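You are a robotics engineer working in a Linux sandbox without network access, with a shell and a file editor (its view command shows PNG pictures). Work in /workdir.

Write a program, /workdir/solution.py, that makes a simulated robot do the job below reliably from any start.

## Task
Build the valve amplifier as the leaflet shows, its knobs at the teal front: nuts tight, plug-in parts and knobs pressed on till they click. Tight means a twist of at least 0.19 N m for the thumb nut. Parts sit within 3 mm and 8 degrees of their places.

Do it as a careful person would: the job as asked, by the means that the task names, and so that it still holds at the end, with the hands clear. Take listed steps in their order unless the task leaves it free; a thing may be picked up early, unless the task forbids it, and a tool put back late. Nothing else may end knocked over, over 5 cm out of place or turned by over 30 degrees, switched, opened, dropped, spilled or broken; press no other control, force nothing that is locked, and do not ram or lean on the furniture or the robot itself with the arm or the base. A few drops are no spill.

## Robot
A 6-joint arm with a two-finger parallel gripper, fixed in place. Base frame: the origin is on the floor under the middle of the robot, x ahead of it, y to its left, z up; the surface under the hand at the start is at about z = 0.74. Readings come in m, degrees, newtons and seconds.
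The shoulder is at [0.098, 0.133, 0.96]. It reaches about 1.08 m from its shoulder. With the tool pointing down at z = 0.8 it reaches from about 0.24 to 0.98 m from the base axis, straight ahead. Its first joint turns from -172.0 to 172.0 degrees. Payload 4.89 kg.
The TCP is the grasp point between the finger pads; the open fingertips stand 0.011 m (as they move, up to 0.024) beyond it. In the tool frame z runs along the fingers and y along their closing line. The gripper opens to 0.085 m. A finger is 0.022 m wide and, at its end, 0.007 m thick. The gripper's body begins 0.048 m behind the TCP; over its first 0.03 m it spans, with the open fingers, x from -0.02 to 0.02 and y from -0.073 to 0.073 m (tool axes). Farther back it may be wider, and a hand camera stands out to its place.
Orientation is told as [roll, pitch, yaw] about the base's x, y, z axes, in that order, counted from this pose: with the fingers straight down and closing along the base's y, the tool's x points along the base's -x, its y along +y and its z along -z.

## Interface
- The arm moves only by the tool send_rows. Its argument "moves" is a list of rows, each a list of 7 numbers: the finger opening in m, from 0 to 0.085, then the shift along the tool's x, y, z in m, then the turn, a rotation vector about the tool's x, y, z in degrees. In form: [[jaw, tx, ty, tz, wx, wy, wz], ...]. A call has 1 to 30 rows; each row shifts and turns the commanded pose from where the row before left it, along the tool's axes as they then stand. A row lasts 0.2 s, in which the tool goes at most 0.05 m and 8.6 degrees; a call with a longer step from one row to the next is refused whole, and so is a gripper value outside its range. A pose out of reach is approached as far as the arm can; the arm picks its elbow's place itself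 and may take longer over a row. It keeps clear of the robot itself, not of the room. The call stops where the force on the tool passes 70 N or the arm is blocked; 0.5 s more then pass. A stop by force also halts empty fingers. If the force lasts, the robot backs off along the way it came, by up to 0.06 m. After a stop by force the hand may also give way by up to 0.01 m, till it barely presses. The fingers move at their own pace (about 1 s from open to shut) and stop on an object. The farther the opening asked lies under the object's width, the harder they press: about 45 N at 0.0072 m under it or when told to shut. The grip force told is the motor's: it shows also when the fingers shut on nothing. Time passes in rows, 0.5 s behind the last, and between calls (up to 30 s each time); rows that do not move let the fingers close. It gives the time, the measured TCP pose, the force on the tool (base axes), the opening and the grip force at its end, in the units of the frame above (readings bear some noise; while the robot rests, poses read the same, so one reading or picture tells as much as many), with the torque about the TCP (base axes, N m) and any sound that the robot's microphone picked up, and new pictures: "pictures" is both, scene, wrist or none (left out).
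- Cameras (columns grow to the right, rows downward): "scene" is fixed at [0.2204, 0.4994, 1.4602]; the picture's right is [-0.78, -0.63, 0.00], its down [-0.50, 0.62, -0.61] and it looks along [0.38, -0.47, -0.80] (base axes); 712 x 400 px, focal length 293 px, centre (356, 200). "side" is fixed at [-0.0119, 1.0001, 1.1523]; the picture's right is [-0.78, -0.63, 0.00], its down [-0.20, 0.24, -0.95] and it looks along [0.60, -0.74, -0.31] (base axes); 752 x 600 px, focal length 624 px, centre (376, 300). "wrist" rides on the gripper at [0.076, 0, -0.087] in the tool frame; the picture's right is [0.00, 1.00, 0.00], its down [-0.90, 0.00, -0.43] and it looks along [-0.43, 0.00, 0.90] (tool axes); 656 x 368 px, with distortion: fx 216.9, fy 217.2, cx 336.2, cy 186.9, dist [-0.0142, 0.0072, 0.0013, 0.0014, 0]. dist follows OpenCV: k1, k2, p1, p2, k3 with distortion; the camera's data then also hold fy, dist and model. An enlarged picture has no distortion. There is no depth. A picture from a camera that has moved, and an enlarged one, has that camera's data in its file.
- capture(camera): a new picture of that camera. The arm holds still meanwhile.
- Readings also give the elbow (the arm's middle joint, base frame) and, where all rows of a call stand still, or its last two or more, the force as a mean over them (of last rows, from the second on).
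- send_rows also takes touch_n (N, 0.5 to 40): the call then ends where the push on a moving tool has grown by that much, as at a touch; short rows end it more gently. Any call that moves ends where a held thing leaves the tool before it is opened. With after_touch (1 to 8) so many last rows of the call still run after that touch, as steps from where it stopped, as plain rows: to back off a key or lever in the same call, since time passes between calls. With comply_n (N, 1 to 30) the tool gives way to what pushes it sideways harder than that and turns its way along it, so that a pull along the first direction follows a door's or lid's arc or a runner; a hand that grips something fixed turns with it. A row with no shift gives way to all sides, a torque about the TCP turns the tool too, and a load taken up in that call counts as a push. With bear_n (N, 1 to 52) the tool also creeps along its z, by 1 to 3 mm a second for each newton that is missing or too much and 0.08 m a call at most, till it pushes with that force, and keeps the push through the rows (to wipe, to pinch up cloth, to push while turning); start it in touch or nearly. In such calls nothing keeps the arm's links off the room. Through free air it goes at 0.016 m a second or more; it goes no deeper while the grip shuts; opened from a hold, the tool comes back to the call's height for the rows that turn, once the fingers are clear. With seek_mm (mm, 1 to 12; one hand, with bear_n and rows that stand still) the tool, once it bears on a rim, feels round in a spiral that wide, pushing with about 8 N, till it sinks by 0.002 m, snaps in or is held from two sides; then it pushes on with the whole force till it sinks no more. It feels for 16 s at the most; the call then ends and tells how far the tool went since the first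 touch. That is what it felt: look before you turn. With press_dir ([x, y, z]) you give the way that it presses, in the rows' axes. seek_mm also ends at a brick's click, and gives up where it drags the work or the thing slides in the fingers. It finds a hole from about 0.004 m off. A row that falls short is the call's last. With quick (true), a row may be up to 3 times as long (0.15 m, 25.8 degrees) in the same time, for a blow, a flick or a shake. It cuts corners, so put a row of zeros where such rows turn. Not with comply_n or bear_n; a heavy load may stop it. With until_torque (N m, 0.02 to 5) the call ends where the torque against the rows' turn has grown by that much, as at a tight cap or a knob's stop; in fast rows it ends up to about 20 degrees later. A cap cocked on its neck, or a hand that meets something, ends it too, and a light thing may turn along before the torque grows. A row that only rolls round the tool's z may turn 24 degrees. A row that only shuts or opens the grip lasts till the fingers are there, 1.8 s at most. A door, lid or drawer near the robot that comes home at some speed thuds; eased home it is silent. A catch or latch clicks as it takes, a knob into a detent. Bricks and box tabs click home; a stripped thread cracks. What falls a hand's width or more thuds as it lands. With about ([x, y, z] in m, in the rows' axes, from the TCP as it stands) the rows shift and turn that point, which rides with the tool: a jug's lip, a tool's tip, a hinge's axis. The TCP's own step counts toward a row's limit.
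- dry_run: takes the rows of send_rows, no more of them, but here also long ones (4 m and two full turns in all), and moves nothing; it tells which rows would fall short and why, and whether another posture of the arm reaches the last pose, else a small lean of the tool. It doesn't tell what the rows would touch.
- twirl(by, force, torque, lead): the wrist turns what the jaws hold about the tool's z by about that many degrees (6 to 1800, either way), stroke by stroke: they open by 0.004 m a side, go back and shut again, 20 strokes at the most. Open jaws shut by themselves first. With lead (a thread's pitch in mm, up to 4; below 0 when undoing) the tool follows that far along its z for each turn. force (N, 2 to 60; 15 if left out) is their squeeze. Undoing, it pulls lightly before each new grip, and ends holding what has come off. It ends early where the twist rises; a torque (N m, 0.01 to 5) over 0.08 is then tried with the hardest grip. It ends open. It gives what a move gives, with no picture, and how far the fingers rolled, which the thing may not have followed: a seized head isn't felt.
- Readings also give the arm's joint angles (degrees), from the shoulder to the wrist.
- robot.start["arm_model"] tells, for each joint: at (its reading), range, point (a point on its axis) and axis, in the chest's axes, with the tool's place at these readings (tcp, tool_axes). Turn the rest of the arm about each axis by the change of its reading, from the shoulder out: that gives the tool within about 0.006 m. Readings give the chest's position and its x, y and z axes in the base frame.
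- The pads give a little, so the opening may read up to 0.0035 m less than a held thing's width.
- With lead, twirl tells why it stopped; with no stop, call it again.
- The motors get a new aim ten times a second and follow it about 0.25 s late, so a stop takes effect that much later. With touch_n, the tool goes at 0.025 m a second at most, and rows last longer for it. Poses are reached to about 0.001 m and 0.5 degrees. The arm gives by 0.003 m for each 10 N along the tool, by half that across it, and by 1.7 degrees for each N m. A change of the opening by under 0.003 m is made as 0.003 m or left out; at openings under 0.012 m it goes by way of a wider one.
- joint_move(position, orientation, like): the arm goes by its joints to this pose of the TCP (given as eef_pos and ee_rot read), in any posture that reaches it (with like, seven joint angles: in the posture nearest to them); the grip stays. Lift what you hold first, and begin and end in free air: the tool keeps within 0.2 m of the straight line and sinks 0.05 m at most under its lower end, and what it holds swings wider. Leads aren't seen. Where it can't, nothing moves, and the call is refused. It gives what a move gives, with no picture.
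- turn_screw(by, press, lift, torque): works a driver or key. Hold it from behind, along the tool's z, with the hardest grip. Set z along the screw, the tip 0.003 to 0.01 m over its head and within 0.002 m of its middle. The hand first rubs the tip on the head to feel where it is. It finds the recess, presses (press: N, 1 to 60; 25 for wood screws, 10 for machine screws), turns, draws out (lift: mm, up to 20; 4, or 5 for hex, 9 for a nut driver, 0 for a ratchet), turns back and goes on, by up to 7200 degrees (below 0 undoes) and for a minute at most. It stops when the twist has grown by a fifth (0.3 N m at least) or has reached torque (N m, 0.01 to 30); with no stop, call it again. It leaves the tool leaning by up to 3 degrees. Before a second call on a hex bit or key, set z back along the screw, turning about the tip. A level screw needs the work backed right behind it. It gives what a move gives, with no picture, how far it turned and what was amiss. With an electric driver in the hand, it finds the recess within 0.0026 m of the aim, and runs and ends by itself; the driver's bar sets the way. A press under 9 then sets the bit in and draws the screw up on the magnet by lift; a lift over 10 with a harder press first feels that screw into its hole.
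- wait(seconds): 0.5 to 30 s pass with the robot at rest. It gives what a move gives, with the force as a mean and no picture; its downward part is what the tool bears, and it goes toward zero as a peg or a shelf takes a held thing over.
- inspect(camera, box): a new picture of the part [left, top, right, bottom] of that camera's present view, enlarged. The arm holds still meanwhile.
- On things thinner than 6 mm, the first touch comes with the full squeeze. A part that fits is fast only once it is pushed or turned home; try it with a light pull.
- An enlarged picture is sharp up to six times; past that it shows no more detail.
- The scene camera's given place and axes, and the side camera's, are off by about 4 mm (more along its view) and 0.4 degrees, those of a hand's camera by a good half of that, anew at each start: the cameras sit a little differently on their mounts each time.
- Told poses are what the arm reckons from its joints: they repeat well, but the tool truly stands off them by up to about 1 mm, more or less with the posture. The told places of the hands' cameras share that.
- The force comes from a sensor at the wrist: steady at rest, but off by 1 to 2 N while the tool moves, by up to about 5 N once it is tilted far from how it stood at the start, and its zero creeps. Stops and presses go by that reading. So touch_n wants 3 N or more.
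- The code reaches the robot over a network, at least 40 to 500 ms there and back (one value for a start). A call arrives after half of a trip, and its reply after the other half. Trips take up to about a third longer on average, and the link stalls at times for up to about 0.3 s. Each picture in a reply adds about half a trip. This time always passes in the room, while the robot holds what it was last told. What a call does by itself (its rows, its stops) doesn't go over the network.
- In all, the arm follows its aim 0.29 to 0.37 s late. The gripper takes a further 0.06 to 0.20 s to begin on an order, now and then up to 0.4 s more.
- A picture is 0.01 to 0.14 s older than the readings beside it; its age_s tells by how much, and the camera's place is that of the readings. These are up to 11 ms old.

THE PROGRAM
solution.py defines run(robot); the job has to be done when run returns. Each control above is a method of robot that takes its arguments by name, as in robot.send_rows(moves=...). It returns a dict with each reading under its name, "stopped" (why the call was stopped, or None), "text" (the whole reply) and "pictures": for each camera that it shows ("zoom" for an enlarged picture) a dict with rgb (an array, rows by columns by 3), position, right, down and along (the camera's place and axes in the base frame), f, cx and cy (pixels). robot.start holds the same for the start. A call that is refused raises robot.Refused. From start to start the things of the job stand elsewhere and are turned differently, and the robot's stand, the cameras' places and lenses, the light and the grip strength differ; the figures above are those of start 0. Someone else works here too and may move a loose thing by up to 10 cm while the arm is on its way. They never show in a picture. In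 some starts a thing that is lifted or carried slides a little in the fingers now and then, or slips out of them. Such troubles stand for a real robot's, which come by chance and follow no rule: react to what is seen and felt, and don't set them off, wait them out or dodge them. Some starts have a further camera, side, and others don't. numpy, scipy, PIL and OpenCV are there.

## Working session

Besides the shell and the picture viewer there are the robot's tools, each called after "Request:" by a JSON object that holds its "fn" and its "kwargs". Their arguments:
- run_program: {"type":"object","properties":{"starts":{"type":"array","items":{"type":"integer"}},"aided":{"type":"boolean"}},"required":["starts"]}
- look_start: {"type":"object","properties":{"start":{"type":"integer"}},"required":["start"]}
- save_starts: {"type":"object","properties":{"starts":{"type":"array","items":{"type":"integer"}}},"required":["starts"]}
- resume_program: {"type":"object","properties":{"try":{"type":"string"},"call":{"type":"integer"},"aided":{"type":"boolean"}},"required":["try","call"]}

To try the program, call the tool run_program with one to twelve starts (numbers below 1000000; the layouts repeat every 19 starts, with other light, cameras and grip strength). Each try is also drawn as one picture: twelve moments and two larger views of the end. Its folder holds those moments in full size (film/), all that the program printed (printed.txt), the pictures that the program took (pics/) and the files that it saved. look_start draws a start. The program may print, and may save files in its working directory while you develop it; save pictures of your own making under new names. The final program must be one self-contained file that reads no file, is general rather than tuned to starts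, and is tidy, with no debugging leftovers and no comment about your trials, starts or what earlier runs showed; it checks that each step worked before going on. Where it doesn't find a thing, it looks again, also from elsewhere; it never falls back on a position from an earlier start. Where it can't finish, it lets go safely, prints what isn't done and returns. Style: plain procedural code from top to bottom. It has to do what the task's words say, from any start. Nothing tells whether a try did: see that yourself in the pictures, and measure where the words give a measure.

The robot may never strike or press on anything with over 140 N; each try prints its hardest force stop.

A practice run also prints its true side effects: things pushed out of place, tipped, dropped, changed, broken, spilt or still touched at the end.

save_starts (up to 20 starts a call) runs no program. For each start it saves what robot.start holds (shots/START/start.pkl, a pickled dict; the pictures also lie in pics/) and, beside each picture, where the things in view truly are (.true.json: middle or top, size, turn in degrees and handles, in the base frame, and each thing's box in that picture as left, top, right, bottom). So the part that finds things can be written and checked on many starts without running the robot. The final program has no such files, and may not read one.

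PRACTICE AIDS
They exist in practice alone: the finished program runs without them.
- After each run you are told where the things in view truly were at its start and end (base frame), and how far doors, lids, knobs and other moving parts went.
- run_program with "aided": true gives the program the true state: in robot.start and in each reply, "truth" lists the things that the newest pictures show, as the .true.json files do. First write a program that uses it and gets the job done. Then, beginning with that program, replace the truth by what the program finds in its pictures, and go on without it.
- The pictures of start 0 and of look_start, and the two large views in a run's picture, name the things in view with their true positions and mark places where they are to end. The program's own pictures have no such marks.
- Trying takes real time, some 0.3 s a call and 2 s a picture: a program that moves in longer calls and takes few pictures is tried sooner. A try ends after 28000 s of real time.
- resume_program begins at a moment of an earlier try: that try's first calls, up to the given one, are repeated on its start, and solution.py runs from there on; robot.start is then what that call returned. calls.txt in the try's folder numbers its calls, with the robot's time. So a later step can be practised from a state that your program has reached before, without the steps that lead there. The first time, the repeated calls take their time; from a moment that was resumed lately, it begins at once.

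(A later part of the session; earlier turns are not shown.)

```bash
cd /workdir/dev; cat p7_job.py
```

```text
# ---------------------------------------------------------------- taking stock

def mounted():
    """The chassis and all that is on it."""
    return [thing for thing in S['things'] if thing['seat'] is not None]


def top_deck():
    """The uppermost of chassis, board and plate in the assembly."""
    return max((thing for thing in mounted() if thing['kind'] in BIG), key=lambda thing: thing['seat'][2, 3])


def on_assembly(thing):
    place = apply(inv(S['chassis']), middle_of(thing['kind'], thing['T'])) if mounted() else np.ones(3)
    return np.all(np.abs(place[:2]) < SOLID['chassis'][0, 5:])


def place_assembly(deck, T):
    """Take the deck's pose as the whole assembly's."""
    S['chassis'] = T @ inv(deck['seat'])
    for thing in mounted():
        thing['T'] = S['chassis'] @ thing['seat']


def locate_kit():
    """The middle of the kit, from the fixed camera and wide pictures of the hand's camera."""
    start, outward = S['robot'].start, np.clip(heading(S['tool'][:3, 3] - S['shoulder']), -60, 60)
    views = [make_view(start['pictures']['scene'], False)]
    for turn in (0, -35, 35):
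        place = apply(yawed((*S['shoulder'][:2], S['table']), outward + turn), (0.62, 0, 0.41))
        if way := sweep(S['aim'], hand_pose(place, outward + turn, 15)):
            views.append(make_view(move(way, pictures='wrist')['pictures']['wrist'], True))
        options = [candidates(kind, UPRIGHT, views, place, 1.0, S['table'] + 12 * MM, 4) for kind in BIG]
        groups = []
        for group in itertools.product(*options):
            places = np.array([T[:3, 3] for _, T in group])
            gaps = [norm(a - b) for a, b in itertools.combinations(places, 2)]
            if min(gaps) > 0.1 and max(gaps) < 0.7:
                groups.append((sum(match for match, _ in group), places.mean(0)))
        merit, centre = max(groups, key=lambda group: group[0], default=(0, place))
        if merit > 1.25:
            break
    log('kit', merit, centre)
    return np.r_[centre[:2], S['table']]


def take_tiles(places):
    """Pictures from high above, one for each bearing and radius."""
    views = []
    for bearing, radius in places:
        lean, ahead = (20, 0.2) if radius > 0.85 else (0, 0.06)
        eye = apply(yawed((*S['shoulder'][:2], S['table']), bearing), (radius - ahead, 0, 0.41))
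        T = hand_pose((0, 0, 0), bearing, lean)
        way = route(S['aim'], at(T, eye - (T @ S['mount'])[:3, 3]))
        if way:
            move(way, OPEN)
            views.append(shoot(np.tile(S['lens']['rgb'].shape[1::-1], 2) * (0.26, 0.055, 0.76, 0.555)))
    return views


def look_all_over():
    """Pictures from high above of the whole workplace, each time from other places."""
    bearing, shift = heading(S['centre'] - S['shoulder']), (0, 0.35, -0.35)[S['surveys'] % 3]
    rings = ((0.38, 1), (0.58, 1.5), (0.78, 1.5), (0.98, 1))
    S['surveys'] += 1
    return take_tiles([(bearing + np.degrees((step + shift) * 0.3 / radius), radius)
                       for k, (radius, span) in enumerate(rings) for step in np.arange(-span, span + 0.1)[::(-1) ** k]])


def survey():
    """Look over the whole workplace and note anew where everything is."""
    if not mounted():
        S['centre'] = locate_kit()
    centre, views = S['centre'], look_all_over()
    S['things'], S['lost'], S['clutter'] = mounted(), {}, []
    if mounted():
        find_assembly(views, 0.3)
    search([*BIG, 'holder'], views, centre, SPAN)
    big = things_of(*BIG)
    if not mounted() and big:
        centre = S['centre'] = np.r_[np.mean([thing['T'][:2, 3] for thing in big], 0), S['table']]
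        for thing in big:
            slack = (5, 5, 0, 0, 0, 3) if thing['kind'] == 'chassis' else (5, 5, 4, 3, 3, 3)
            near = showing(views, thing['T'][:3, 3], 6)
            thing['T'] = fit(SHAPE[thing['kind']], thing['T'], near, slack, calibrate=True)[0]
        S['rests'] = [(SOLID['rest'], yawed((*thing['T'][:2, 3], S['table']), heading(thing['T'][:3, 0])))
                      for thing in big if thing['T'][2, 3] > S['table'] + 6 * MM]
    map_table(views, centre)
    S['clutter'] = find_leaflet(views, centre)
    search(COUNT, views, centre, SPAN, 3 if mounted() else 1)
    search(COUNT, views, centre, SPAN)
    S['clutter'] += find_clutter(views)
    S['tiles'] = S['tiles'] or [view | {'stock': [dict(thing) for thing in S['things']]} for view in views]


def find_assembly(views, half):
    deck = top_deck()
    floor = lowest(SOLID[deck['kind']], deck['T'])
    found = likely_poses(deck['kind'], [UPRIGHT], views, deck['T'][:3, 3], half, floor, [])
    log('assembly', [item[0] for item in found[:3]])
    if found and found[0][0] > 0.65:
        T = found[0][2]
        place_assembly(deck, yawed((*T[:2, 3], deck['T'][2, 3]), heading(T[:3, 0])))


def look_around(point):
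    """Pictures from high above of what lies within some 0.2 m of a point."""
    bearing, radius = heading(point - S['shoulder']), norm((point - S['shoulder'])[:2])
    return take_tiles([(bearing + np.degrees(side / radius), np.clip(radius + out, 0.36, 1.0))
                       for side, out in ((-0.1, -0.08), (0.1, -0.08), (0.1, 0.08), (-0.1, 0.08))])


def study_assembly():
    """Measure the assembly from all sides; this also tells where the camera truly sits on the hand."""
    deck = top_deck()
    kind = deck['kind']
    views = views_of(deck, ((-150, -10), (-80, 10), (0, -20), (0, 15), (80, 10), (150, -10)), 0.21)
    T = settle(kind, deck['T'], views, 5 * MM, standing(deck), kind == 'chassis')[0]
    before = S['twist'], S['certainty']
    for reach in (3 * MM, 1.5 * MM):
        S['certainty'] = inv(inv(before[1]) + np.diag(np.repeat([0.5, 0.1], 3) ** 2))
        T, score = fit(SHAPE[kind], T, views, (5, 5, 3, 0.3, 0.3, 3), reach, standing(deck), calibrate=True)
    log('study', kind, score, T, S['twist'], [mark_seen(kind, F, views) for F in flips(kind, T)])
    if score < 0.5:
        S['twist'], S['certainty'] = before
        find_assembly(look_around(T[:3, 3]), 0.25)
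        raise Trouble('the assembly is not where it was')
    place_assembly(deck, yawed(T[:3, 3], heading(T[:3, 0])))
    S['table'], S['studied'] = S['chassis'][2, 3], kind


def find_again(kind):
    """Look for a part that has gone: by what has changed since earlier pictures, or else by its colours."""
    point = S['lost'].pop(kind)
    middle = lambda view: locate(view, np.array(view['rgb'].shape[1::-1]) / 2, S['table'])
    tiles = sorted(S['tiles'], key=lambda view: norm(middle(view) - point))
    views, found = [], []
    for batch in (S['sights'].get(top_deck()['kind'], []) + tiles[:5], tiles[5:]):
        for earlier in batch:
            travel(earlier['tool'], OPEN)
            views.append(mark_changes(kind, shoot(earlier['frame']), earlier))
            snap_pair(views[-1], earlier)
        if kind == 'valve' and any(norm((hole[:3, 3] - point)[:2]) < 0.03 for hole in holes()):
            S['things'] = [thing for thing in S['things'] if thing['kind'] != 'holder']
        search(['holder'], views, point, 0.3)
        found = spots(kind, views)
        log('spots', kind, [(merit, place * 1000) for merit, place in found[:3]])
        snap_case('spots', views, {'kind': kind, 'point': point})
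        if found and found[0][0] > 0.25:
            break
    if found and (found[0][0] > 0.3 or S['doubt'] % 4 < 3):
        place = found[0][1]
        T = outline_poses(kind, place, showing(views, place, 6), 'fresh')[0]
        S['things'].append({'kind': kind, 'T': T, 'seat': None, 'known': False})
        log('found', kind, found[0][0], T)
    else:
        search([kind], views, S['centre'], SPAN)


def loose(kind):
    """The parts of this kind that are still to be used, the handiest first; they are looked for if none is known."""
    known = lambda: [thing for thing in things_of(kind) if thing['seat'] is None]
    if kind in S['lost']:
        find_again(kind)
    if not known():
        survey()
    if not known():
        S['lost'][kind] = S['centre']
        raise Trouble(f'no {kind} is to be seen')
    return sorted(known(), key=lambda thing: (not on_assembly(thing), not upright(thing['T']),
                                              norm(thing['T'][:3, 3] - S['tool'][:3, 3])))


# ---------------------------------------------------------------- telling which way round a part is

def confirm(thing, views, either_way=False):
    """Correct a loose part's pose from close views; it is trouble if the part isn't there."""
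    kind, T, others = thing['kind'], thing['T'], standing(thing)
    snap_case('confirm', views, thing)
    in_holder = kind == 'valve' and settle_in_holder(T, views)
    T, score = in_holder or settle(kind, T, views, 4 * MM, others, either_way, close=True)
    if score < 0.72 and len(views) > 1 and paint_seen(kind, T, views, others) > 0.4:
        U, better = settle_askew(kind, T, views, others)
        log('askew', score, better, U)
        T, score = (U, better) if better > score + 0.03 else (T, score)
    paint = paint_seen(kind, T, views, others)
    log('confirm', kind, score, paint, (middle_of(kind, T) - middle_of(kind, thing['T'])) / MM, T[:3, 2])
    snap(kind, views[0], [(SHAPE[kind], T)], others)
    least = 0.62 if paint < 0.4 else 0.45 - 0.02 * min(S['doubt'], 5)
    if score < least or (thing['seat'] is None and sunk(kind, T)):
        forget(thing)
        raise Trouble(f'the {kind} is not where it was')
    thing['T'] = T


def ink(kind, T, view):
    """The share of a part's top face that is print, and whether its heavier line, the first, lies towards the back."""
    _, _, _, _, top, a, b = SOLID[kind][0]
    x, y = np.meshgrid(np.linspace(-0.72 * a, 0.72 * a, 70), np.linspace(-0.6 * b, 0.6 * b, 70))
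    face = sample(view['smooth'], project(view, apply(T, np.stack([x, y, top + 0 * x], -1)))[0])[..., :2].mean(2)
    paper = cv2.GaussianBlur(cv2.morphologyEx(face, cv2.MORPH_CLOSE, np.ones((15, 15))), (0, 0), 3)
    dark = np.clip((1 - face / paper - 0.04) / 0.08, 0, 1) + 1e-9
    snap_face(face)
    log('ink', dark.mean(), np.average((y - np.average(y, weights=dark)) ** 3, weights=dark) * 1e9, np.average(y, weights=dark) / MM)
    return dark.mean(), np.average((y - np.average(y, weights=dark)) ** 3, weights=dark) < 0


def find_printed_face(thing):
    """The relay's pose with its printed face as the top; where no print shows, the likeliest hidden face is."""
    point, unseen = middle_of('relay', thing['T']), []
    options = flips('relay', thing['T'])
    easiest = lambda T: -2 * T[2, 2] - T[:3, 2] @ unit(S['shoulder'] - point)
    for T in sorted(options[::2], key=easiest) + sorted(options[1::2], key=easiest):
        poses = [viewpoint(point, heading(-T[:3, 2]) + off, lean, height, slant) for off in (0, -25, 25)
                 for height in (0.15, 0.19) for lean, slant in ((0, 45), (-15, 50), (20, 20), (45, 0))]
        if T[2, 2] > 0.7:
            view = views_of(thing, [(0, 0)], 0.17)[0]
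        elif T[2, 2] > -0.7 and go_to_see(point, poses, standing(thing)):
            view = look_at(thing, 5 * MM)
        else:
            unseen.append(T)
            continue
        T, score = settle('relay', T, [view], 2 * MM, standing(thing), either_way=False)
        log('relay face', score)
        snap('relayface', view, [(SHAPE['relay'], T)])
        if score > 0.4 and ink('relay', T, view)[0] > 0.03:
            return T
    if not unseen:
        forget(thing)
        raise Trouble('no print shows on the relay')
    return unseen[0]


def identify(thing):
    """Look closely at a part to tell its top and its front."""
    kind = thing['kind']
    plain = kind in ('capacitor', *BLOCKS) and S['doubt'] == 0
    views = views_of(thing, [(0, 0)] if plain else AROUND, 0.22 if kind in BIG else 0.17)
    confirm(thing, views, either_way=True)
    if kind == 'relay' and not (upright(thing['T']) and ink(kind, thing['T'], views[0])[0] > 0.03):
        thing['T'] = find_printed_face(thing)
        views = views_of(thing, [(0, 0)], 0.17) if upright(thing['T']) else views
    if kind in ('relay', 'transformer') and upright(thing['T']):
        thing['T'] = thing['T'] @ yawed((0, 0, 0), 0 if ink(kind, thing['T'], views[0])[1] else 180)
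    thing['known'] = True


# ---------------------------------------------------------------- handling

def seen_in_hand(start, slack, swings=(0,)):
    """The held part's pose in the tool frame as the camera sees it, its score, and that of the pose started from."""
    thing = S['held']
    shape, thing['T'] = SHAPE[thing['kind']], S['tool'] @ start
    view = look_at(thing, 8 * MM)
    pads = yawed(apply(view['tool'], (0, 0, 0.012)), heading(view['tool'][:3, 1]) - 90)
    poses = [pads @ pose(turn=(0, swing, 0)) @ inv(pads) @ view['tool'] @ start for swing in swings]
    fits = [fit(shape, T, [view], slack, pivot=pads) for T in poses]
    T, score = fits[np.argmax([score - 0.005 * abs(swing) for (_, score), swing in zip(fits, swings)])]
    snap('hand', view, [(shape, T)])
    return inv(view['tool']) @ T, score, fit(shape, view['tool'] @ start, [view], np.zeros(6), 0)[1]


def check_grip():
    """See whether the part has slid in the fingers, and allow for it."""
    kind = S['held']['kind']
    leaning = S['tool'][2, 2] > -0.98
    slack = (3, 1, 3, 2, 4, 2) if kind in BIG else (1.5 if leaning else 0.5, 0.3, 4, 0.3, 3, 0.3)
    seen, score, unmoved = seen_in_hand(S['seen'], slack, (0, -5, 5, -10, 10))
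    log('grip', kind, score, unmoved, (middle_of(kind, seen) - middle_of(kind, S['seen'])) / MM, turn_of(seen @ inv(S['seen'])))
    if score > 0.45 and (kind in BIG or score > unmoved + 0.15):
        S['grip'] = seen if kind in BIG else seen @ inv(S['seen']) @ S['grip']
        S['seen'] = seen
    S['held']['T'] = S['tool'] @ S['grip']


def pick(thing, G, width):
    """Grip a part as planned. Gives False if it lay elsewhere than the plan took it to."""
    kind, planned = thing['kind'], thing['T']
    travel(drawn_back(planned, G, 0.06), OPEN)
    confirm(thing, [look_at(thing)])
    grasp, opening = thing['T'] @ G, width + spare()[0]
    if norm((grasp - planned @ G)[:3, 3]) > 6 * MM or room(grasp, opening, standing(thing)) < spare()[1] - 1.5 * MM:
        return False
    ready = drawn_back(thing['T'], G, 0.04)
    move(between(S['aim'], ready) + [ready] * 3, opening)
    if move(between(S['aim'], grasp), touch_n=6)['stopped'] and S['tool'][2, 3] > grasp[2, 3] + 2 * MM:
        forget(thing)
        raise Trouble(f'the fingers met something on the way to the {kind}')
    reply = send([S['aim']], 0)
    log('shut', kind, reply['width'] / MM, width / MM, reply['grip_force'], reply['contact_force'])
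    if not (0.7 * width if S['cramped'] else width - 4 * MM) < reply['width'] < width + 2.5 * MM:
        send([S['aim']], opening)
        forget(thing)
        raise Trouble(f'the fingers did not close on the {kind}')
    miss = inv(grasp) @ S['tool']
    S['held'], S['width'] = thing, reply['width']
    S['grip'] = inv(G @ pose(miss[:3, 3] * (1, 0, 1), turn_of(miss) * (0, 1, 0)))
    S['picked'], S['touched'] = (thing['T'], S['grip']), 0.0
    S['seen'] = seen_in_hand(S['grip'], (3, 1.5, 3, 1.5, 3, 1.5))[0]
    log('held', (middle_of(kind, S['seen']) - middle_of(kind, S['grip'])) / MM, turn_of(S['seen'] @ inv(S['grip'])))
    return True


def lift(height):
    """Rise; a small part that stands is drawn along its own axis, for it may stand in a hole."""
    T = S['tool'] @ S['grip'] if S['held'] and S['held']['kind'] not in BIG else np.eye(4)
    move(between(S['aim'], at(S['aim'], S['aim'][:3, 3] + height * (T[:3, 2] if upright(T) else UP)), 0.01))


def height_above(goal):
    return (middle_of(S['held']['kind'], S['tool'] @ S['grip']) - middle_of(S['held']['kind'], goal))[2]


def lower(goal, force=5):
    """Lower the held part straight down till it touches. Gives its height above the goal."""
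    move(between(S['aim'], raised(S['aim'], -max(0, height_above(goal)) - 8 * MM), 2 * MM), touch_n=force)
    log('lower', height_above(goal) / MM, S['reply']['contact_force'], S['reply']['stopped'] is not None)
    return height_above(goal)


def press(goal, force, **options):
    """Push the held part down with a force. Gives its height above the goal."""
    move([S['aim']] * 5, bear_n=force, press_dir=(-S['aim'][2, :3]).tolist(), **options)
    log('press', force, options, inv(goal) @ S['tool'] @ S['grip'], S['reply']['contact_force'], S['clicked'], S['reply']['stopped'])
    return height_above(goal)


def release(by):
    """Open the fingers and rise."""
    thing, S['held'] = S['held'], None
    thing['T'] = S['tool'] @ S['grip']
    send([S['aim']], S['width'] + by)
    move(between(S['aim'], raised(S['aim'], 0.06), 0.02))


def set_down(goal):
    """Put the held part on the table. If it touches equally early in two places, it juts farther out of the hand."""
    thing = S['held']
    travel(raised(goal, 0.018) @ inv(S['grip']))
    before, S['touched'] = S['touched'], lower(goal, 4)
    if S['touched'] > 9 * MM and abs(S['touched'] - before) > 2 * MM:
        S['clutter'].append((SOLID[thing['kind']], goal))
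        raise Trouble('the place on the table is taken')
    release(16 * MM)
    thing['T'], thing['known'] = at(goal, (*thing['T'][:2, 3], goal[2, 3])), False


def park():
    """Put the held part down the way up that it was found: where it came from, or else on the bare table."""
    thing, (origin, S['grip']) = S['held'], S['picked']
    places = sorted(free_poses(thing, squared_up(origin), S['tool'][:3, 3]), key=lambda item: item[1])
    awkward = thing['kind'] == 'valve' or gap(SOLID[thing['kind']], origin, solids(mounted())) < 5 * MM
    for goal, _ in places if awkward or S['doubt'] > 2 else ():
        hand = goal @ inv(S['grip'])
        if room(hand, S['width'] + 16 * MM, standing(thing)) > MM and solve_arm(raised(hand, 0.09)):
            return set_down(goal)
    return set_down(origin)


def held_aside(hover, deck):
    """The pose beside this one from which the large part in the hand hides the least of the deck."""
    shape, others, options = SOLID[S['held']['kind']], standing(S['held']), []
    points = apply(deck['T'], outline(SOLID[deck['kind']])[0][::4])
    lens = dict(S['lens'], centre=np.array([S['lens']['cx'], S['lens']['cy']]), on_hand=True, opening=S['width'])
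    for x, y, z in itertools.product((0, -0.06, 0.06), (-0.17, -0.12, 0.12, 0.17), (0.03, 0.08)):
        T = raised(hover @ pose((x, y, 0)), z)
        if room(T, S['width'], others) > 0.01 and gap(shape, T @ S['grip'], others) > 0.01:
            seen = in_sight(dict(lens, told=T @ S['mount'], tool=T), points, [(shape, T @ S['grip'])])
            options.append((seen.mean(), T))
    return max(options, key=lambda option: option[0], default=(0, hover))[1]


def check_assembly(seat, hover):
    """With a part in the hand, see where the assembly now is."""
    deck, thing = top_deck(), S['held']
    travel(held_aside(hover, deck) if thing['kind'] in BIG else hover)
    thing['T'] = S['tool'] @ S['grip']
    view = look_at(deck)
    T, score = fit(SHAPE[deck['kind']], deck['T'], [view], (3, 3, 0, 0, 0, 2), others=standing(deck))
    shift = norm((T @ inv(deck['seat']) @ seat - S['chassis'] @ seat)[:3, 3])
    log('deck', score, inv(deck['T']) @ T)
    snap('deck', view, [(SHAPE[deck['kind']], T)], standing(deck))
    if score < 0.5 or shift > 3 * MM:
        S['studied'] = None
        raise Trouble('the assembly has moved')
    if thing['kind'] not in BIG:
        place_assembly(deck, T)


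def tighten(nut, goal):
    """Start a nut on its thread with one long turn, then run it down. The hand is set right after every few strokes."""
    wrist = S['reply']['joint angles'][-1]
    turned = lambda angle: S['aim'] @ S['grip'] @ yawed((0, 0, 0), -angle) @ inv(S['grip'])
    hand = at(turned(-wrist), (*(S['aim'] @ S['grip'])[:2, 3], (goal @ inv(S['grip']))[2, 3] + 1.5 * MM))
    move([turned(angle) for angle in np.arange(0, max(1, 165 - wrist), 8)], bear_n=4)
    log('started', height_above(goal) / MM, S['reply']['contact_force'], S['reply']['stopped'])
    S['held'], stop, tight = None, None, False
    for _ in range(12):
        send([S['aim']], S['width'] + 9 * MM)
        move(between(S['aim'], hand, 2 * MM), touch_n=8)
        if 'torque' in str(stop):
            view = look(middle_of('nut', goal), 0.025)
            T, score = fit(SHAPE['nut'], goal, [view], (0.3, 0.3, 5, 1, 1, 0))
            log('nut', score, inv(goal) @ T)
            snap('nut', view, [(SHAPE['nut'], T)])
            tight = score > 0.45 and T[2, 3] < goal[2, 3] + 2 * MM
        if tight:
            break
        reply = note(S['robot'].twirl(by=450, force=15, torque=NUT_TORQUE, lead=PITCH))
        S['aim'], S['jaw'], stop = S['tool'], reply['width'], reply['stopped']
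        log('twirl', reply.get('fingers rolled'), stop, inv(hand) @ S['tool'], reply['width'] / MM)
        if reply['width'] < S['width']:
            break
    send([S['aim']], S['width'] + 9 * MM)
    move(between(S['aim'], raised(S['aim'], 0.06), 0.02))
    if not tight:
        nut['T'] = goal
        forget(nut)
        raise Trouble('the nut did not run down tight')


def unscrew():
    """Turn the held nut off its stud. The hand is set right after every few strokes."""
    nut, hand, S['held'] = S['held'], S['aim'], None
    for _ in range(12):
        reply = note(S['robot'].twirl(by=-450, force=45, lead=-PITCH))
        S['aim'], S['jaw'] = S['tool'], reply['width']
        log('untwirl', reply.get('fingers rolled'), reply['stopped'], inv(hand) @ S['tool'], reply['width'] / MM)
        if reply['width'] < S['width'] + 2 * MM:
            S['held'] = nut
            return send([S['aim']], 0)
        move(between(S['aim'], at(hand, (*hand[:2, 3], S['tool'][2, 3])), 2 * MM), touch_n=8)
    raise Trouble('the nut does not come off')


def push_home(kind, goal):
    """Lower the held part and work it down for as long as it gets deeper. Gives True once it is home."""
    entry, before, S['clicked'] = FITS[kind][1] * MM, np.inf, False
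    for _ in range(4):
        height = lower(goal)
        if kind in CLICKING and not S['clicked']:
            height = press(goal, 10)
        if height < entry or S['clicked'] or height > before - 0.7 * MM:
            break
        before = height
        press(goal, 10, seek_mm=4)
        if norm((S['tool'] @ S['grip'] - goal)[:2, 3]) > 7 * MM:
            return False
    for force in (36, 45) if kind in CLICKING and height < entry else ():
        if not S['clicked']:
            press(goal, force)
    return S['clicked'] if kind in CLICKING else height < entry


def on_seat(kind, goal):
    """Whether the held part stands on its seat already."""
    T = inv(goal) @ S['tool'] @ S['grip']
    return np.hypot(*T[:2, 3]) < 3 * MM and T[2, 2] > 0.99 and (kind in ROUND or T[0, 0] > 0.99)


def insert(thing, seat):
    """Bring the held part over its seat and put it home."""
    kind, hover, goal = thing['kind'], FITS[thing['kind']][0] * MM, S['chassis'] @ seat
    if kind == 'nut' and (arm := solve_arm(goal @ inv(S['grip']))):
        seat = seat @ yawed((0, 0, 0), arm[0][5] + 160)
    home = on_seat(kind, goal) and push_home(kind, goal)
    for _ in range(2):
        if not home:
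            lift(0.04)
            check_assembly(seat, raised(S['chassis'] @ seat, hover) @ inv(S['grip']))
            goal = S['chassis'] @ seat
            travel(raised(goal, hover) @ inv(S['grip']))
            check_grip()
            move(between(S['aim'], raised(goal, hover - 5 * MM) @ inv(S['grip'])))
            home = push_home(kind, goal)
    if not home:
        raise Trouble(f'the {kind} does not go home')
    if kind in CLICKING:
        move([S['aim']] * 3, bear_n=2)
    if kind == 'nut':
        tighten(thing, goal)
    else:
        release(12 * MM if kind in BIG else 6 * MM)
    thing['seat'], thing['T'] = seat, S['chassis'] @ seat


# ---------------------------------------------------------------- the job

def fetch(things, seat):
    """Bring one of these parts to the seat, or else to a handier pose on the table. Gives True if it is seated."""
    for S['cramped'], thing in itertools.product((False, True), things):
        if not thing['known']:
            identify(thing)
        if choice := next_move(thing, seat):
            break
    else:
        thing, choice = things[0], rescue(things[0])
    if choice is None:
        forget(thing)
        raise Trouble(f"the {thing['kind']} cannot be gripped where it lies")
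    G, width, goal, direct = choice
    log('plan', thing['kind'], direct, G, goal)
    if not pick(thing, G, width):
        return False
    if direct:
        insert(thing, inv(S['chassis']) @ goal)
    else:
        lift(0.04)
        set_down(goal)
    return direct


def put_on(kind, seat):
    """Do the next thing that brings a part of this kind to its seat. Gives True once it is there."""
    if not mounted():
        chassis = loose('chassis')[0]
        chassis['seat'], S['chassis'] = np.eye(4), chassis['T']
    deck = top_deck()
    if S['studied'] is None or S['studied'] == 'chassis' != deck['kind']:
        study_assembly()
    if deck['kind'] not in S['sights']:
        S['sights'][deck['kind']] = views_of(deck, AROUND, 0.24, 30 * MM)
    things = loose(kind)
    return fetch(things[:1] if on_assembly(things[0]) else things, S['chassis'] @ seat)


def take_off(kind):
    """Do the next thing that gets the parts of this kind off the assembly. Gives True once none is left there."""
    seated = [thing for thing in mounted() if thing['kind'] == kind]
    if seated:
        thing, S['cramped'] = seated[-1], False
        choice = plan(thing, free_poses(thing, UPRIGHT, thing['T'][:3, 3]), SLIGHT if kind in BIG else (0,))
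        if choice is None:
            raise Trouble(f'the {kind} cannot be taken off')
        G, width, goal = choice
        log('plan off', kind, G, goal)
        if pick(thing, G, width):
            if kind == 'nut':
                unscrew()
            thing['seat'] = None
            lift(0.04)
            set_down(goal)
        return False
    if kind == 'plate' or top_deck()['kind'] == 'plate':
        return True
    if missing(kind):
        S['lost'][kind] = S['chassis'][:3, 3]
    for thing in loose(kind):
        if not thing['known']:
            identify(thing)
        if on_assembly(thing):
            return fetch([thing], None)
    if missing(kind):
        raise Trouble(f'a {kind} is still missing')
    return True


def back_off():
    """Get the hand clear and empty after trouble."""
    lift(np.clip(0.13 - lowest(hand_shape(OPEN), S['aim']), 0, 0.07))
    if S['held']:
        park()


def carry_out(kind, *place):
    """Do one step, starting anew after trouble. Gives True once it is done."""
    if place and mounted() and not (kind == S['step'] and missing(kind)):
        S['sights'].pop(top_deck()['kind'], None)
    S['step'], S['doubt'], troubled = kind, 0, False
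    for _ in range(24):
        try:
            if troubled:
                back_off()
            troubled = False
            if put_on(kind, pose(np.array(place) * MM)) if place else take_off(kind):
                return True
        except Exception as trouble:
            print(f'{kind}: {trouble}')
            log('trouble', trouble)
            S['doubt'], troubled = S['doubt'] + 1, True
            if S['doubt'] > 11 or isinstance(trouble, OutOfReach):
                break
    return False


def withdraw():
    """Put down whatever is still in the hand and take the hand clear."""
    if S['held']:
        drop = lowest(SOLID[S['held']['kind']], S['tool'] @ S['grip'])
        send(between(S['aim'], raised(S['aim'], -drop - 5 * MM), 0.01), touch_n=5)
        send([S['aim']], S['width'] + 16 * MM)
    send(between(S['aim'], raised(S['aim'], 0.1)))


def run(robot):
    S.clear()
    S.update(robot=robot, held=None, jaw=OPEN, step=None, studied=None, dice=np.random.default_rng(0),
             things=[], clutter=[], rests=[], lost={}, refuted=[], table=0.74, centre=None,
             tiles=[], sights={}, surveys=0, looks=1, tint=np.array([85.0, 115.0, 140.0]),
             twist=np.eye(4), certainty=np.diag(np.array([1.5, 1.5, 4, 0.4, 0.4, 0.4]) ** -2.0))
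    learn_arm(robot.start)
    note(robot.start)
    steps, reopened = list(STEPS), False
    while steps:
        if carry_out(*steps[0]):
            log('DONE', *steps[0])
            steps.pop(0)
        elif steps[0][0] == 'nut' and not reopened and not S['held']:
            steps, reopened = list(REOPENING), True
        else:
            break
    withdraw()
    print('Not done: ' + ', '.join(kind for kind, *place in steps if place) if steps else 'The amplifier is built.')
```

```bash
cd /workdir/dev; cat p1_motion.py p4_parts.py
```

```text
"""Builds the valve amplifier from its kit.

The parts are found in pictures of the hand's camera by their colours and measured by fitting their edges. Each is
looked at again before it is gripped, turned upright on the table if need be, brought over its seat and put home by
feel. A step that goes wrong starts anew from what the camera then shows.
"""
import functools
import itertools

import cv2
import numpy as np
from numpy.linalg import inv, norm
from scipy import ndimage
from scipy.spatial.transform import Rotation

MM = 0.001
UP = np.array([0.0, 0.0, 1.0])
DOWN = np.diag([-1.0, 1.0, -1.0, 1.0])
OPEN = 0.085

# What is known in this run. The main entries:
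#   tool, aim, jaw     the hand's measured and commanded poses, and the commanded opening
#   held, grip, width  the part in the hand, its pose in the tool frame and its width there
#   things             the parts found, each with its kind, its pose T, its seat once it is mounted, and whether it is
#                      known which way round it lies
#   chassis            the pose of the assembly
#   clutter, rests     what else must be kept clear of
#   lost, refuted      where parts have gone missing, and the poses in which they were looked for in vain
#   tiles, sights      earlier pictures of the workplace and of the assembly, to tell what has changed
#   mount, twist       the camera's told place on the hand, and the correction of that
#   doubt, cramped     how often the present step has gone wrong, and whether tight grasps are allowed
S = {}


class Trouble(Exception):
    """A step did not go as expected and has to start anew."""


# ---------------------------------------------------------------- poses

def pose(position=(0, 0, 0), turn=(0, 0, 0)):
    """A 4x4 pose from a position and a rotation vector in degrees."""
    T = np.eye(4)
    T[:3, :3] = cv2.Rodrigues(np.radians(np.array(turn, float)))[0]
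    T[:3, 3] = position
    return T


def turn_of(T):
    return Rotation.from_matrix(T[:3, :3]).as_rotvec(degrees=True)


def apply(T, points):
    return np.asarray(points, float) @ T[:3, :3].T + T[:3, 3]


def at(T, position):
    T = T.copy()
    T[:3, 3] = position
    return T


def raised(T, height):
    return at(T, T[:3, 3] + height * UP)


def yawed(position, yaw):
    return pose(position, (0, 0, yaw))


def heading(vector):
    return np.degrees(np.arctan2(vector[1], vector[0]))


def wrap(angle):
    return (angle + 180) % 360 - 180


def unit(vector):
    return vector / norm(vector, axis=-1, keepdims=True)


def hand_pose(position, yaw, lean=0.0):
    """Fingers down, the camera looking towards yaw; a lean swings the fingertips that way."""
    return yawed(position, yaw) @ pose(turn=(0, -lean, 0)) @ DOWN


# ---------------------------------------------------------------- the arm

def learn_arm(start):
    model = start['arm_model']
    point = np.array(model['point']) + start['chest position']
    side = np.array(model['axis'][1])
    flat = lambda v: norm(v - (v @ side) * side)
    S['shoulder'] = point[0]
    S['upper'], S['fore'] = flat(point[3] - point[1]), flat(point[4] - point[3])
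    S['wrist'] = abs((point[6] - point[5]) @ model['axis'][5])
    S['offset'] = (point[6] - point[0]) @ side
    S['tool_length'] = (np.array(model['tcp']) - model['point'][5]) @ model['axis'][6]
    S['limits'] = np.array(model['range'])[[0, 1, 3, 4, 5, 6]]
    tool = np.eye(4)
    tool[:3, :3] = Rotation.from_matrix(np.array(start['chest axes']).T @ np.array(model['tool_axes']).T).as_matrix()
    tool[:3, 3] = start['eef_pos']
    S['mount'] = inv(tool) @ told_camera(start['pictures']['wrist'])
    S['aim'], S['lens'] = tool, start['pictures']['wrist']


def solve_arm(T):
    """Joint angles for a tool pose and the points that the forearm and wrist pass through, or None."""
    z = T[:3, 2]
    centre = T[:3, 3] - S['tool_length'] * z - S['shoulder']
    radius = np.hypot(*centre[:2])
    if radius < S['offset'] + 0.1:
        return None
    q1 = np.arctan2(centre[1], centre[0]) - np.arcsin(S['offset'] / radius)
    out, side = np.array([np.cos(q1), np.sin(q1), 0]), np.array([-np.sin(q1), np.cos(q1), 0])
    link = unit(np.cross(z, side))
    wrist = centre - S['wrist'] * link
    a, b, u, v = S['upper'], S['fore'], wrist @ out, wrist[2]
    bend = (u * u + v * v - a * a - b * b) / (2 * a * b)
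    if not -0.85 < bend < 0.975:
        return None
    q3 = np.arccos(bend)
    q2 = np.arctan2(u, v) - np.arctan2(b * np.sin(q3), a + b * bend)
    q = np.degrees([q1, q2, q3, q2 + q3 + np.arctan2(link[2], link @ out), np.arccos(side @ z),
                    np.arctan2(link @ T[:3, 1], -link @ T[:3, 0])])
    if np.any(q < S['limits'][:, 0] + 4) or np.any(q > S['limits'][:, 1] - 4) or abs(q[4] - 90) > 62:
        return None
    elbow, end = a * (np.sin(q2) * out + np.cos(q2) * UP), u * out + v * UP
    forearm = [end + k * (elbow - end) for k in (0.45, 0.3, 0.15, 0)]
    chain = np.array(forearm + [(end + wrist) / 2, wrist, centre, centre + 0.07 * z])
    near_stand = (np.hypot(chain[:, 0], chain[:, 1]) < 0.29) & (chain[:, 2] < -0.03)
    near_mast = not -104 < q[0] < np.interp(q[1], (-20, -10, 0), (28, 80, 110))
    return None if near_stand.any() or near_mast else (q, chain + S['shoulder'])


def note(reply):
    """Keep the newest readings."""
    if 'eef_pos' in reply:
        S['reply'] = reply
        S['tool'] = np.eye(4)
        S['tool'][:3, :3] = Rotation.from_euler('xyz', reply['ee_rot'], degrees=True).as_matrix() @ DOWN[:3, :3]
        S['tool'][:3, 3] = reply['eef_pos']
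        S['clicked'] = S.get('clicked') or any(word in str(reply.get('heard')) for word in ('snap', 'click'))
    return reply


def send(poses, jaw=None, **options):
    """Drive through the poses, one row for each, and keep track of the commanded pose."""
    S['jaw'] = S['jaw'] if jaw is None else float(np.clip(jaw, 0, OPEN))
    way = [S['aim']] + poses
    steps = [inv(A) @ B for A, B in zip(way, poses)]
    rows = [[S['jaw'], *np.round(step[:3, 3], 6).tolist(), *np.round(turn_of(step), 4).tolist()] for step in steps]
    for first in range(0, len(rows), 30):
        reply = note(S['robot'].send_rows(moves=rows[first:first + 30], **options))
        if reply['stopped'] or 'out of reach' in reply['text']:
            break
    aim = way[-1]
    if reply['stopped'] or 'bear_n' in options:
        along = unit(way[-1][:3, 3] - way[0][:3, 3] + 1e-9 * aim[:3, 2])
        aim = at(aim, aim[:3, 3] + along * (along @ (S['tool'] - aim)[:3, 3]))
    miss = inv(aim) @ S['tool']
    if 'seek_mm' in options or norm(miss[:3, 3]) > 1.3 * MM or norm(turn_of(miss)) > 0.8:
        S['aim'] = S['tool']
    else:
        S['aim'] = aim @ pose(0.25 * miss[:3, 3], 0.25 * turn_of(miss))
    return reply


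def between(A, B, step=0.04, turn=7.5):
    """Poses on the straight way from A to B."""
    rotation = turn_of(inv(A) @ B)
    shift = B[:3, 3] - A[:3, 3]
    n = int(max(1, np.ceil(norm(shift) / step), np.ceil(norm(rotation) / turn)))
    return [at(A @ pose(turn=rotation * k / n), A[:3, 3] + shift * k / n) for k in range(1, n + 1)]


def sweep(A, B, step=0.045):
    """Poses on an arc about the robot from A to B, turning the way that the wrist allows, or None."""
    ends = solve_arm(A), solve_arm(B)
    if ends[1] is None:
        return None
    a, b = A[:3, 3] - S['shoulder'], B[:3, 3] - S['shoulder']
    swing = wrap(heading(b) - heading(a))
    change = B[:3, :3] @ A[:3, :3].T
    spin = np.degrees(np.arctan2(change[1, 0] - change[0, 1], change[0, 0] + change[1, 1]))
    if ends[0] is not None:
        spin += 360 * np.round(((ends[1][0] - ends[0][0]) @ [1, 0, 0, 0, 0, -1] - spin) / 360)
    rest = turn_of(inv(A) @ yawed((0, 0, 0), -spin) @ B)
    ra, rb = np.hypot(*a[:2]), np.hypot(*b[:2])
    length = norm([max(ra, rb) * np.radians(swing), rb - ra, b[2] - a[2]])
    n = int(max(1, np.ceil(length / step), np.ceil((abs(spin) + norm(rest)) / 8.3)))
    poses = []
    for t in np.arange(1, n + 1) / n:
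        angle, radius = np.radians(heading(a) + t * swing), ra + t * (rb - ra)
        place = S['shoulder'] + [radius * np.cos(angle), radius * np.sin(angle), a[2] + t * (b[2] - a[2])]
        poses.append(at(yawed((0, 0, 0), t * spin) @ A @ pose(turn=t * rest), place))
    return poses


# ---------------------------------------------------------------- cameras

def told_camera(picture):
    T = np.eye(4)
    T[:3, :3] = Rotation.from_matrix(np.array([picture['right'], picture['down'], picture['along']]).T).as_matrix()
    T[:3, 3] = picture['position']
    return T


# ---------------------------------------------------------------- the kit (mm; the front is towards -y)

STUDS = [(-81, -48), (81, -48), (-81, 48), (81, 48)]
SHAFTS = [(-36, -39), (0, -39), (36, -39)]
SOCKETS = [(-25, -1), (25, -1)]
CANS = [(-50, 33), (50, 33)]
FRAMES = {'transformer': (0, 37, 42, 30), 'relay': (-65, -9, 20, 27), 'regulator': (65, -9, 16, 30)}

SHAPE = {kind: np.array(prisms) for kind, prisms in {
    'chassis': [box(0, 0, 0, 16.2, 188.3, 122.5), box(0, -63.2, 1.5, 10.5, 190, 3.2)]
               + [rod(x, y, *size) for x, y in STUDS for size in ((16.2, 22.5, 10), (22.5, 69.7, 5.7), (71, 71, 4))],
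    'board': [box(0, 0, -1.7, -0.3, 179.6, 115.6)]
             + [rod(x, y, 0, 0, 8.2) for x, y in STUDS]
             + [rod(x, y, *size) for x, y in CANS for size in ((0, 5, 27.6), (5, 5, 22.8))]
             + [box(x, y, low, 5, w + rim, d + rim) for x, y, w, d in FRAMES.values()
                for low, rim in ((0, 5.6), (5, 0.8))]
             + [rod(x, y, *size) for x, y in SOCKETS for size in ((0, 21, 26.8), (21, 21, 23))]
             + [box(x, y, 0, 9.5, 16, 16) for x, y in SHAFTS]
             + [rod(x, y, *size) for x, y in SHAFTS for size in ((9.5, 48.3, 6), (49.5, 49.5, 4.2))],
    'plate': [box(0, 0, -3, -0.25, 189.65, 123.8), box(0, 31.6, 0, 18, 55, 15.4), box(0, -59, 0, 0, 186, 3.2)]
             + [rod(x, y, 0, 0, size) for places, size in ((STUDS, 7.4), (SHAFTS, 9), (SOCKETS, 26))
                for x, y in places],
    'capacitor': [rod(0, 0, 0, 28.1, 21.7), rod(0, 0, 18.5, 21.5, 21.95)],
    'transformer': [box(0, 0, 0.8, 27.7, 41.1, 29.1), box(0, -0.2, 28.5, 28.5, 34, 22)],
    'regulator': [box(0, 0, 0.2, 8.9, 15.6, 29.6), box(0, 0, 9, 29, 4, 28.4)]
                 + [box(0, y, 9, 29, 15.8, 1.4) for y in np.linspace(-14.2, 14.2, 8)],
    'relay': [box(0, 0, 0.3, 25.7, 19.4, 26.6)],
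    'sleeve': [rod(0, 0, 0.4, 34, 15), rod(0, 0, 34, 34, 6.8)],
    'nut': [rod(0, 0, 4.2, 13.6, 24.4), rod(0, 0, 13.6, 13.6, 6.8), rod(0, 0, 0, 0, 14)],
    'knob': [rod(0, 0, 1.2, 15.4, 21), rod(0, 0, 16.6, 16.6, 18.6), rod(0, 0, 0.3, 0.3, 8.6)],
    'valve': [rod(0, 0, 8, 53, 21.9, BULB), rod(0, 0, 17.7, 18.3, 19), rod(0, 0, 46.3, 46.9, 19),
              rod(0, 0, 55.5, 55.5, 15.5), rod(0, 0, 64, 68.2, 3.1)],
    'holder': [box(0, 0, 0.6, 21.5, 89.6, 35.6), rod(-27, 0, 21.5, 21.5, 23.3), rod(27, 0, 21.5, 21.5, 23.3)]
              + [rod(x, 0, 22, 59, 22) for x in (-27, 27)],
    'leaflet': [box(0, 153.5, -2, 0, 429, 307)],
    'hem': [box(0, 0, 0, 12, 424, 10)],
    'rest': [box(-50, 0, 0, 15, 14, 92), box(50, 0, 0, 15, 14, 92), box(0, 0, 0, 15, 90, 18)],
}.items()}
SOLID = {kind: shape[shape[:, 4] > shape[:, 3]] for kind, shape in SHAPE.items()}
SOLID.update({kind: np.array([prism]) for kind, prism in {
    'capacitor': rod(0, 0, 0, 28.5, 22), 'transformer': box(0, 0, 0, 28, 42, 30), 'regulator': box(0, 0, 0, 29, 16, 30),
    'relay': box(0, 0, 0, 26, 20, 27), 'sleeve': rod(0, 0, 0, 34, 15), 'nut': rod(0, 0, 0, 13.6, 24.4),
    'knob': rod(0, 0, 0, 16.5, 21), 'valve': rod(0, 0, 0, 68, 22), 'holder': box(0, 0, 0, 21.5, 90, 36)}.items()})

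COUNT = {'chassis': 1, 'board': 1, 'plate': 1, 'holder': 1, 'capacitor': 2, 'transformer': 1, 'regulator': 1,
         'relay': 1, 'sleeve': 4, 'nut': 4, 'knob': 3, 'valve': 2}
BIG = ('chassis', 'board', 'plate')
UPRIGHT, ON_SIDE, ON_END, UPSIDE_DOWN = (0, 0, 0), (0, 90, 0), (90, 0, 0), (180, 0, 0)
# The ways in which a part may rest, the likeliest first.
ATTITUDES = {kind: [UPRIGHT] for kind in COUNT} | {
    'capacitor': [ON_SIDE, UPRIGHT], 'transformer': [UPRIGHT, ON_SIDE], 'regulator': [ON_SIDE, UPRIGHT],
    'relay': [ON_SIDE, UPRIGHT], 'sleeve': [UPRIGHT, ON_SIDE], 'nut': [UPRIGHT, UPSIDE_DOWN, ON_SIDE],
    'knob': [UPRIGHT, UPSIDE_DOWN, ON_SIDE], 'valve': [ON_SIDE, UPRIGHT]}
BLOCKS = ('transformer', 'regulator', 'relay')
ROUND = ('capacitor', 'sleeve', 'nut', 'knob', 'valve')

# Where a part is held: x, y and height of the fingertips, and its widths along x and y there.
GRIP = {
    'board': [(x, y, tip, 26.8, 26.8) for x, y in SOCKETS for tip in (7, 12)]
             + [(*SHAFTS[k], 27, 6, 6) for k in (0, 2)],
    'plate': [(0, 32, 3, 56, 16)],
    'capacitor': [(0, 0, 12, 22, 22)], 'transformer': [(0, 0, 11, 42, 30)], 'regulator': [(0, 0, 15, 16, 28.5)],
    'relay': [(0, 0, 13, 20, 27)], 'sleeve': [(0, 0, 17, 15, 15)], 'nut': [(0, 0, 3.5, 24.4, 24.4)],
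    'knob': [(0, 0, 4, 21, 21)], 'valve': [(0, 0, 40, 22, 22)],
}

# The leaflet's steps: each part and its seat on the chassis.
STEPS = ([('board', 0, 0, 25)] + [('capacitor', x, y, 25) for x, y in CANS]
         + [(kind, *FRAMES[kind][:2], 25) for kind in BLOCKS]
         + [('sleeve', x, y, 25) for x, y in STUDS] + [('plate', 0, 0, 62)] + [('nut', x, y, 61) for x, y in STUDS]
         + [('valve', x, y, 25) for x, y in SOCKETS] + [('knob', x, y, 63) for x, y in SHAFTS])
# To get at a nut that has fallen in under the plate: nuts off, plate off, that nut out, and on from the plate.
REOPENING = [('nut',), ('plate',), ('nut',)] + STEPS[[step[0] for step in STEPS].index('plate'):]
CLICKING = ('capacitor', 'transformer', 'regulator', 'relay', 'valve', 'knob')
# How high above its seat a part is brought, and below what height it has surely entered.
FITS = {'board': (62, 2.5), 'capacitor': (40, 4.3), 'transformer': (40, 4), 'regulator': (40, 4), 'relay': (40, 4),
        'sleeve': (60, 3), 'plate': (30, 2.5), 'nut': (25, 11), 'valve': (52, 8), 'knob': (30, 7)}
NUT_TORQUE, PITCH = 0.26, 0.9
```

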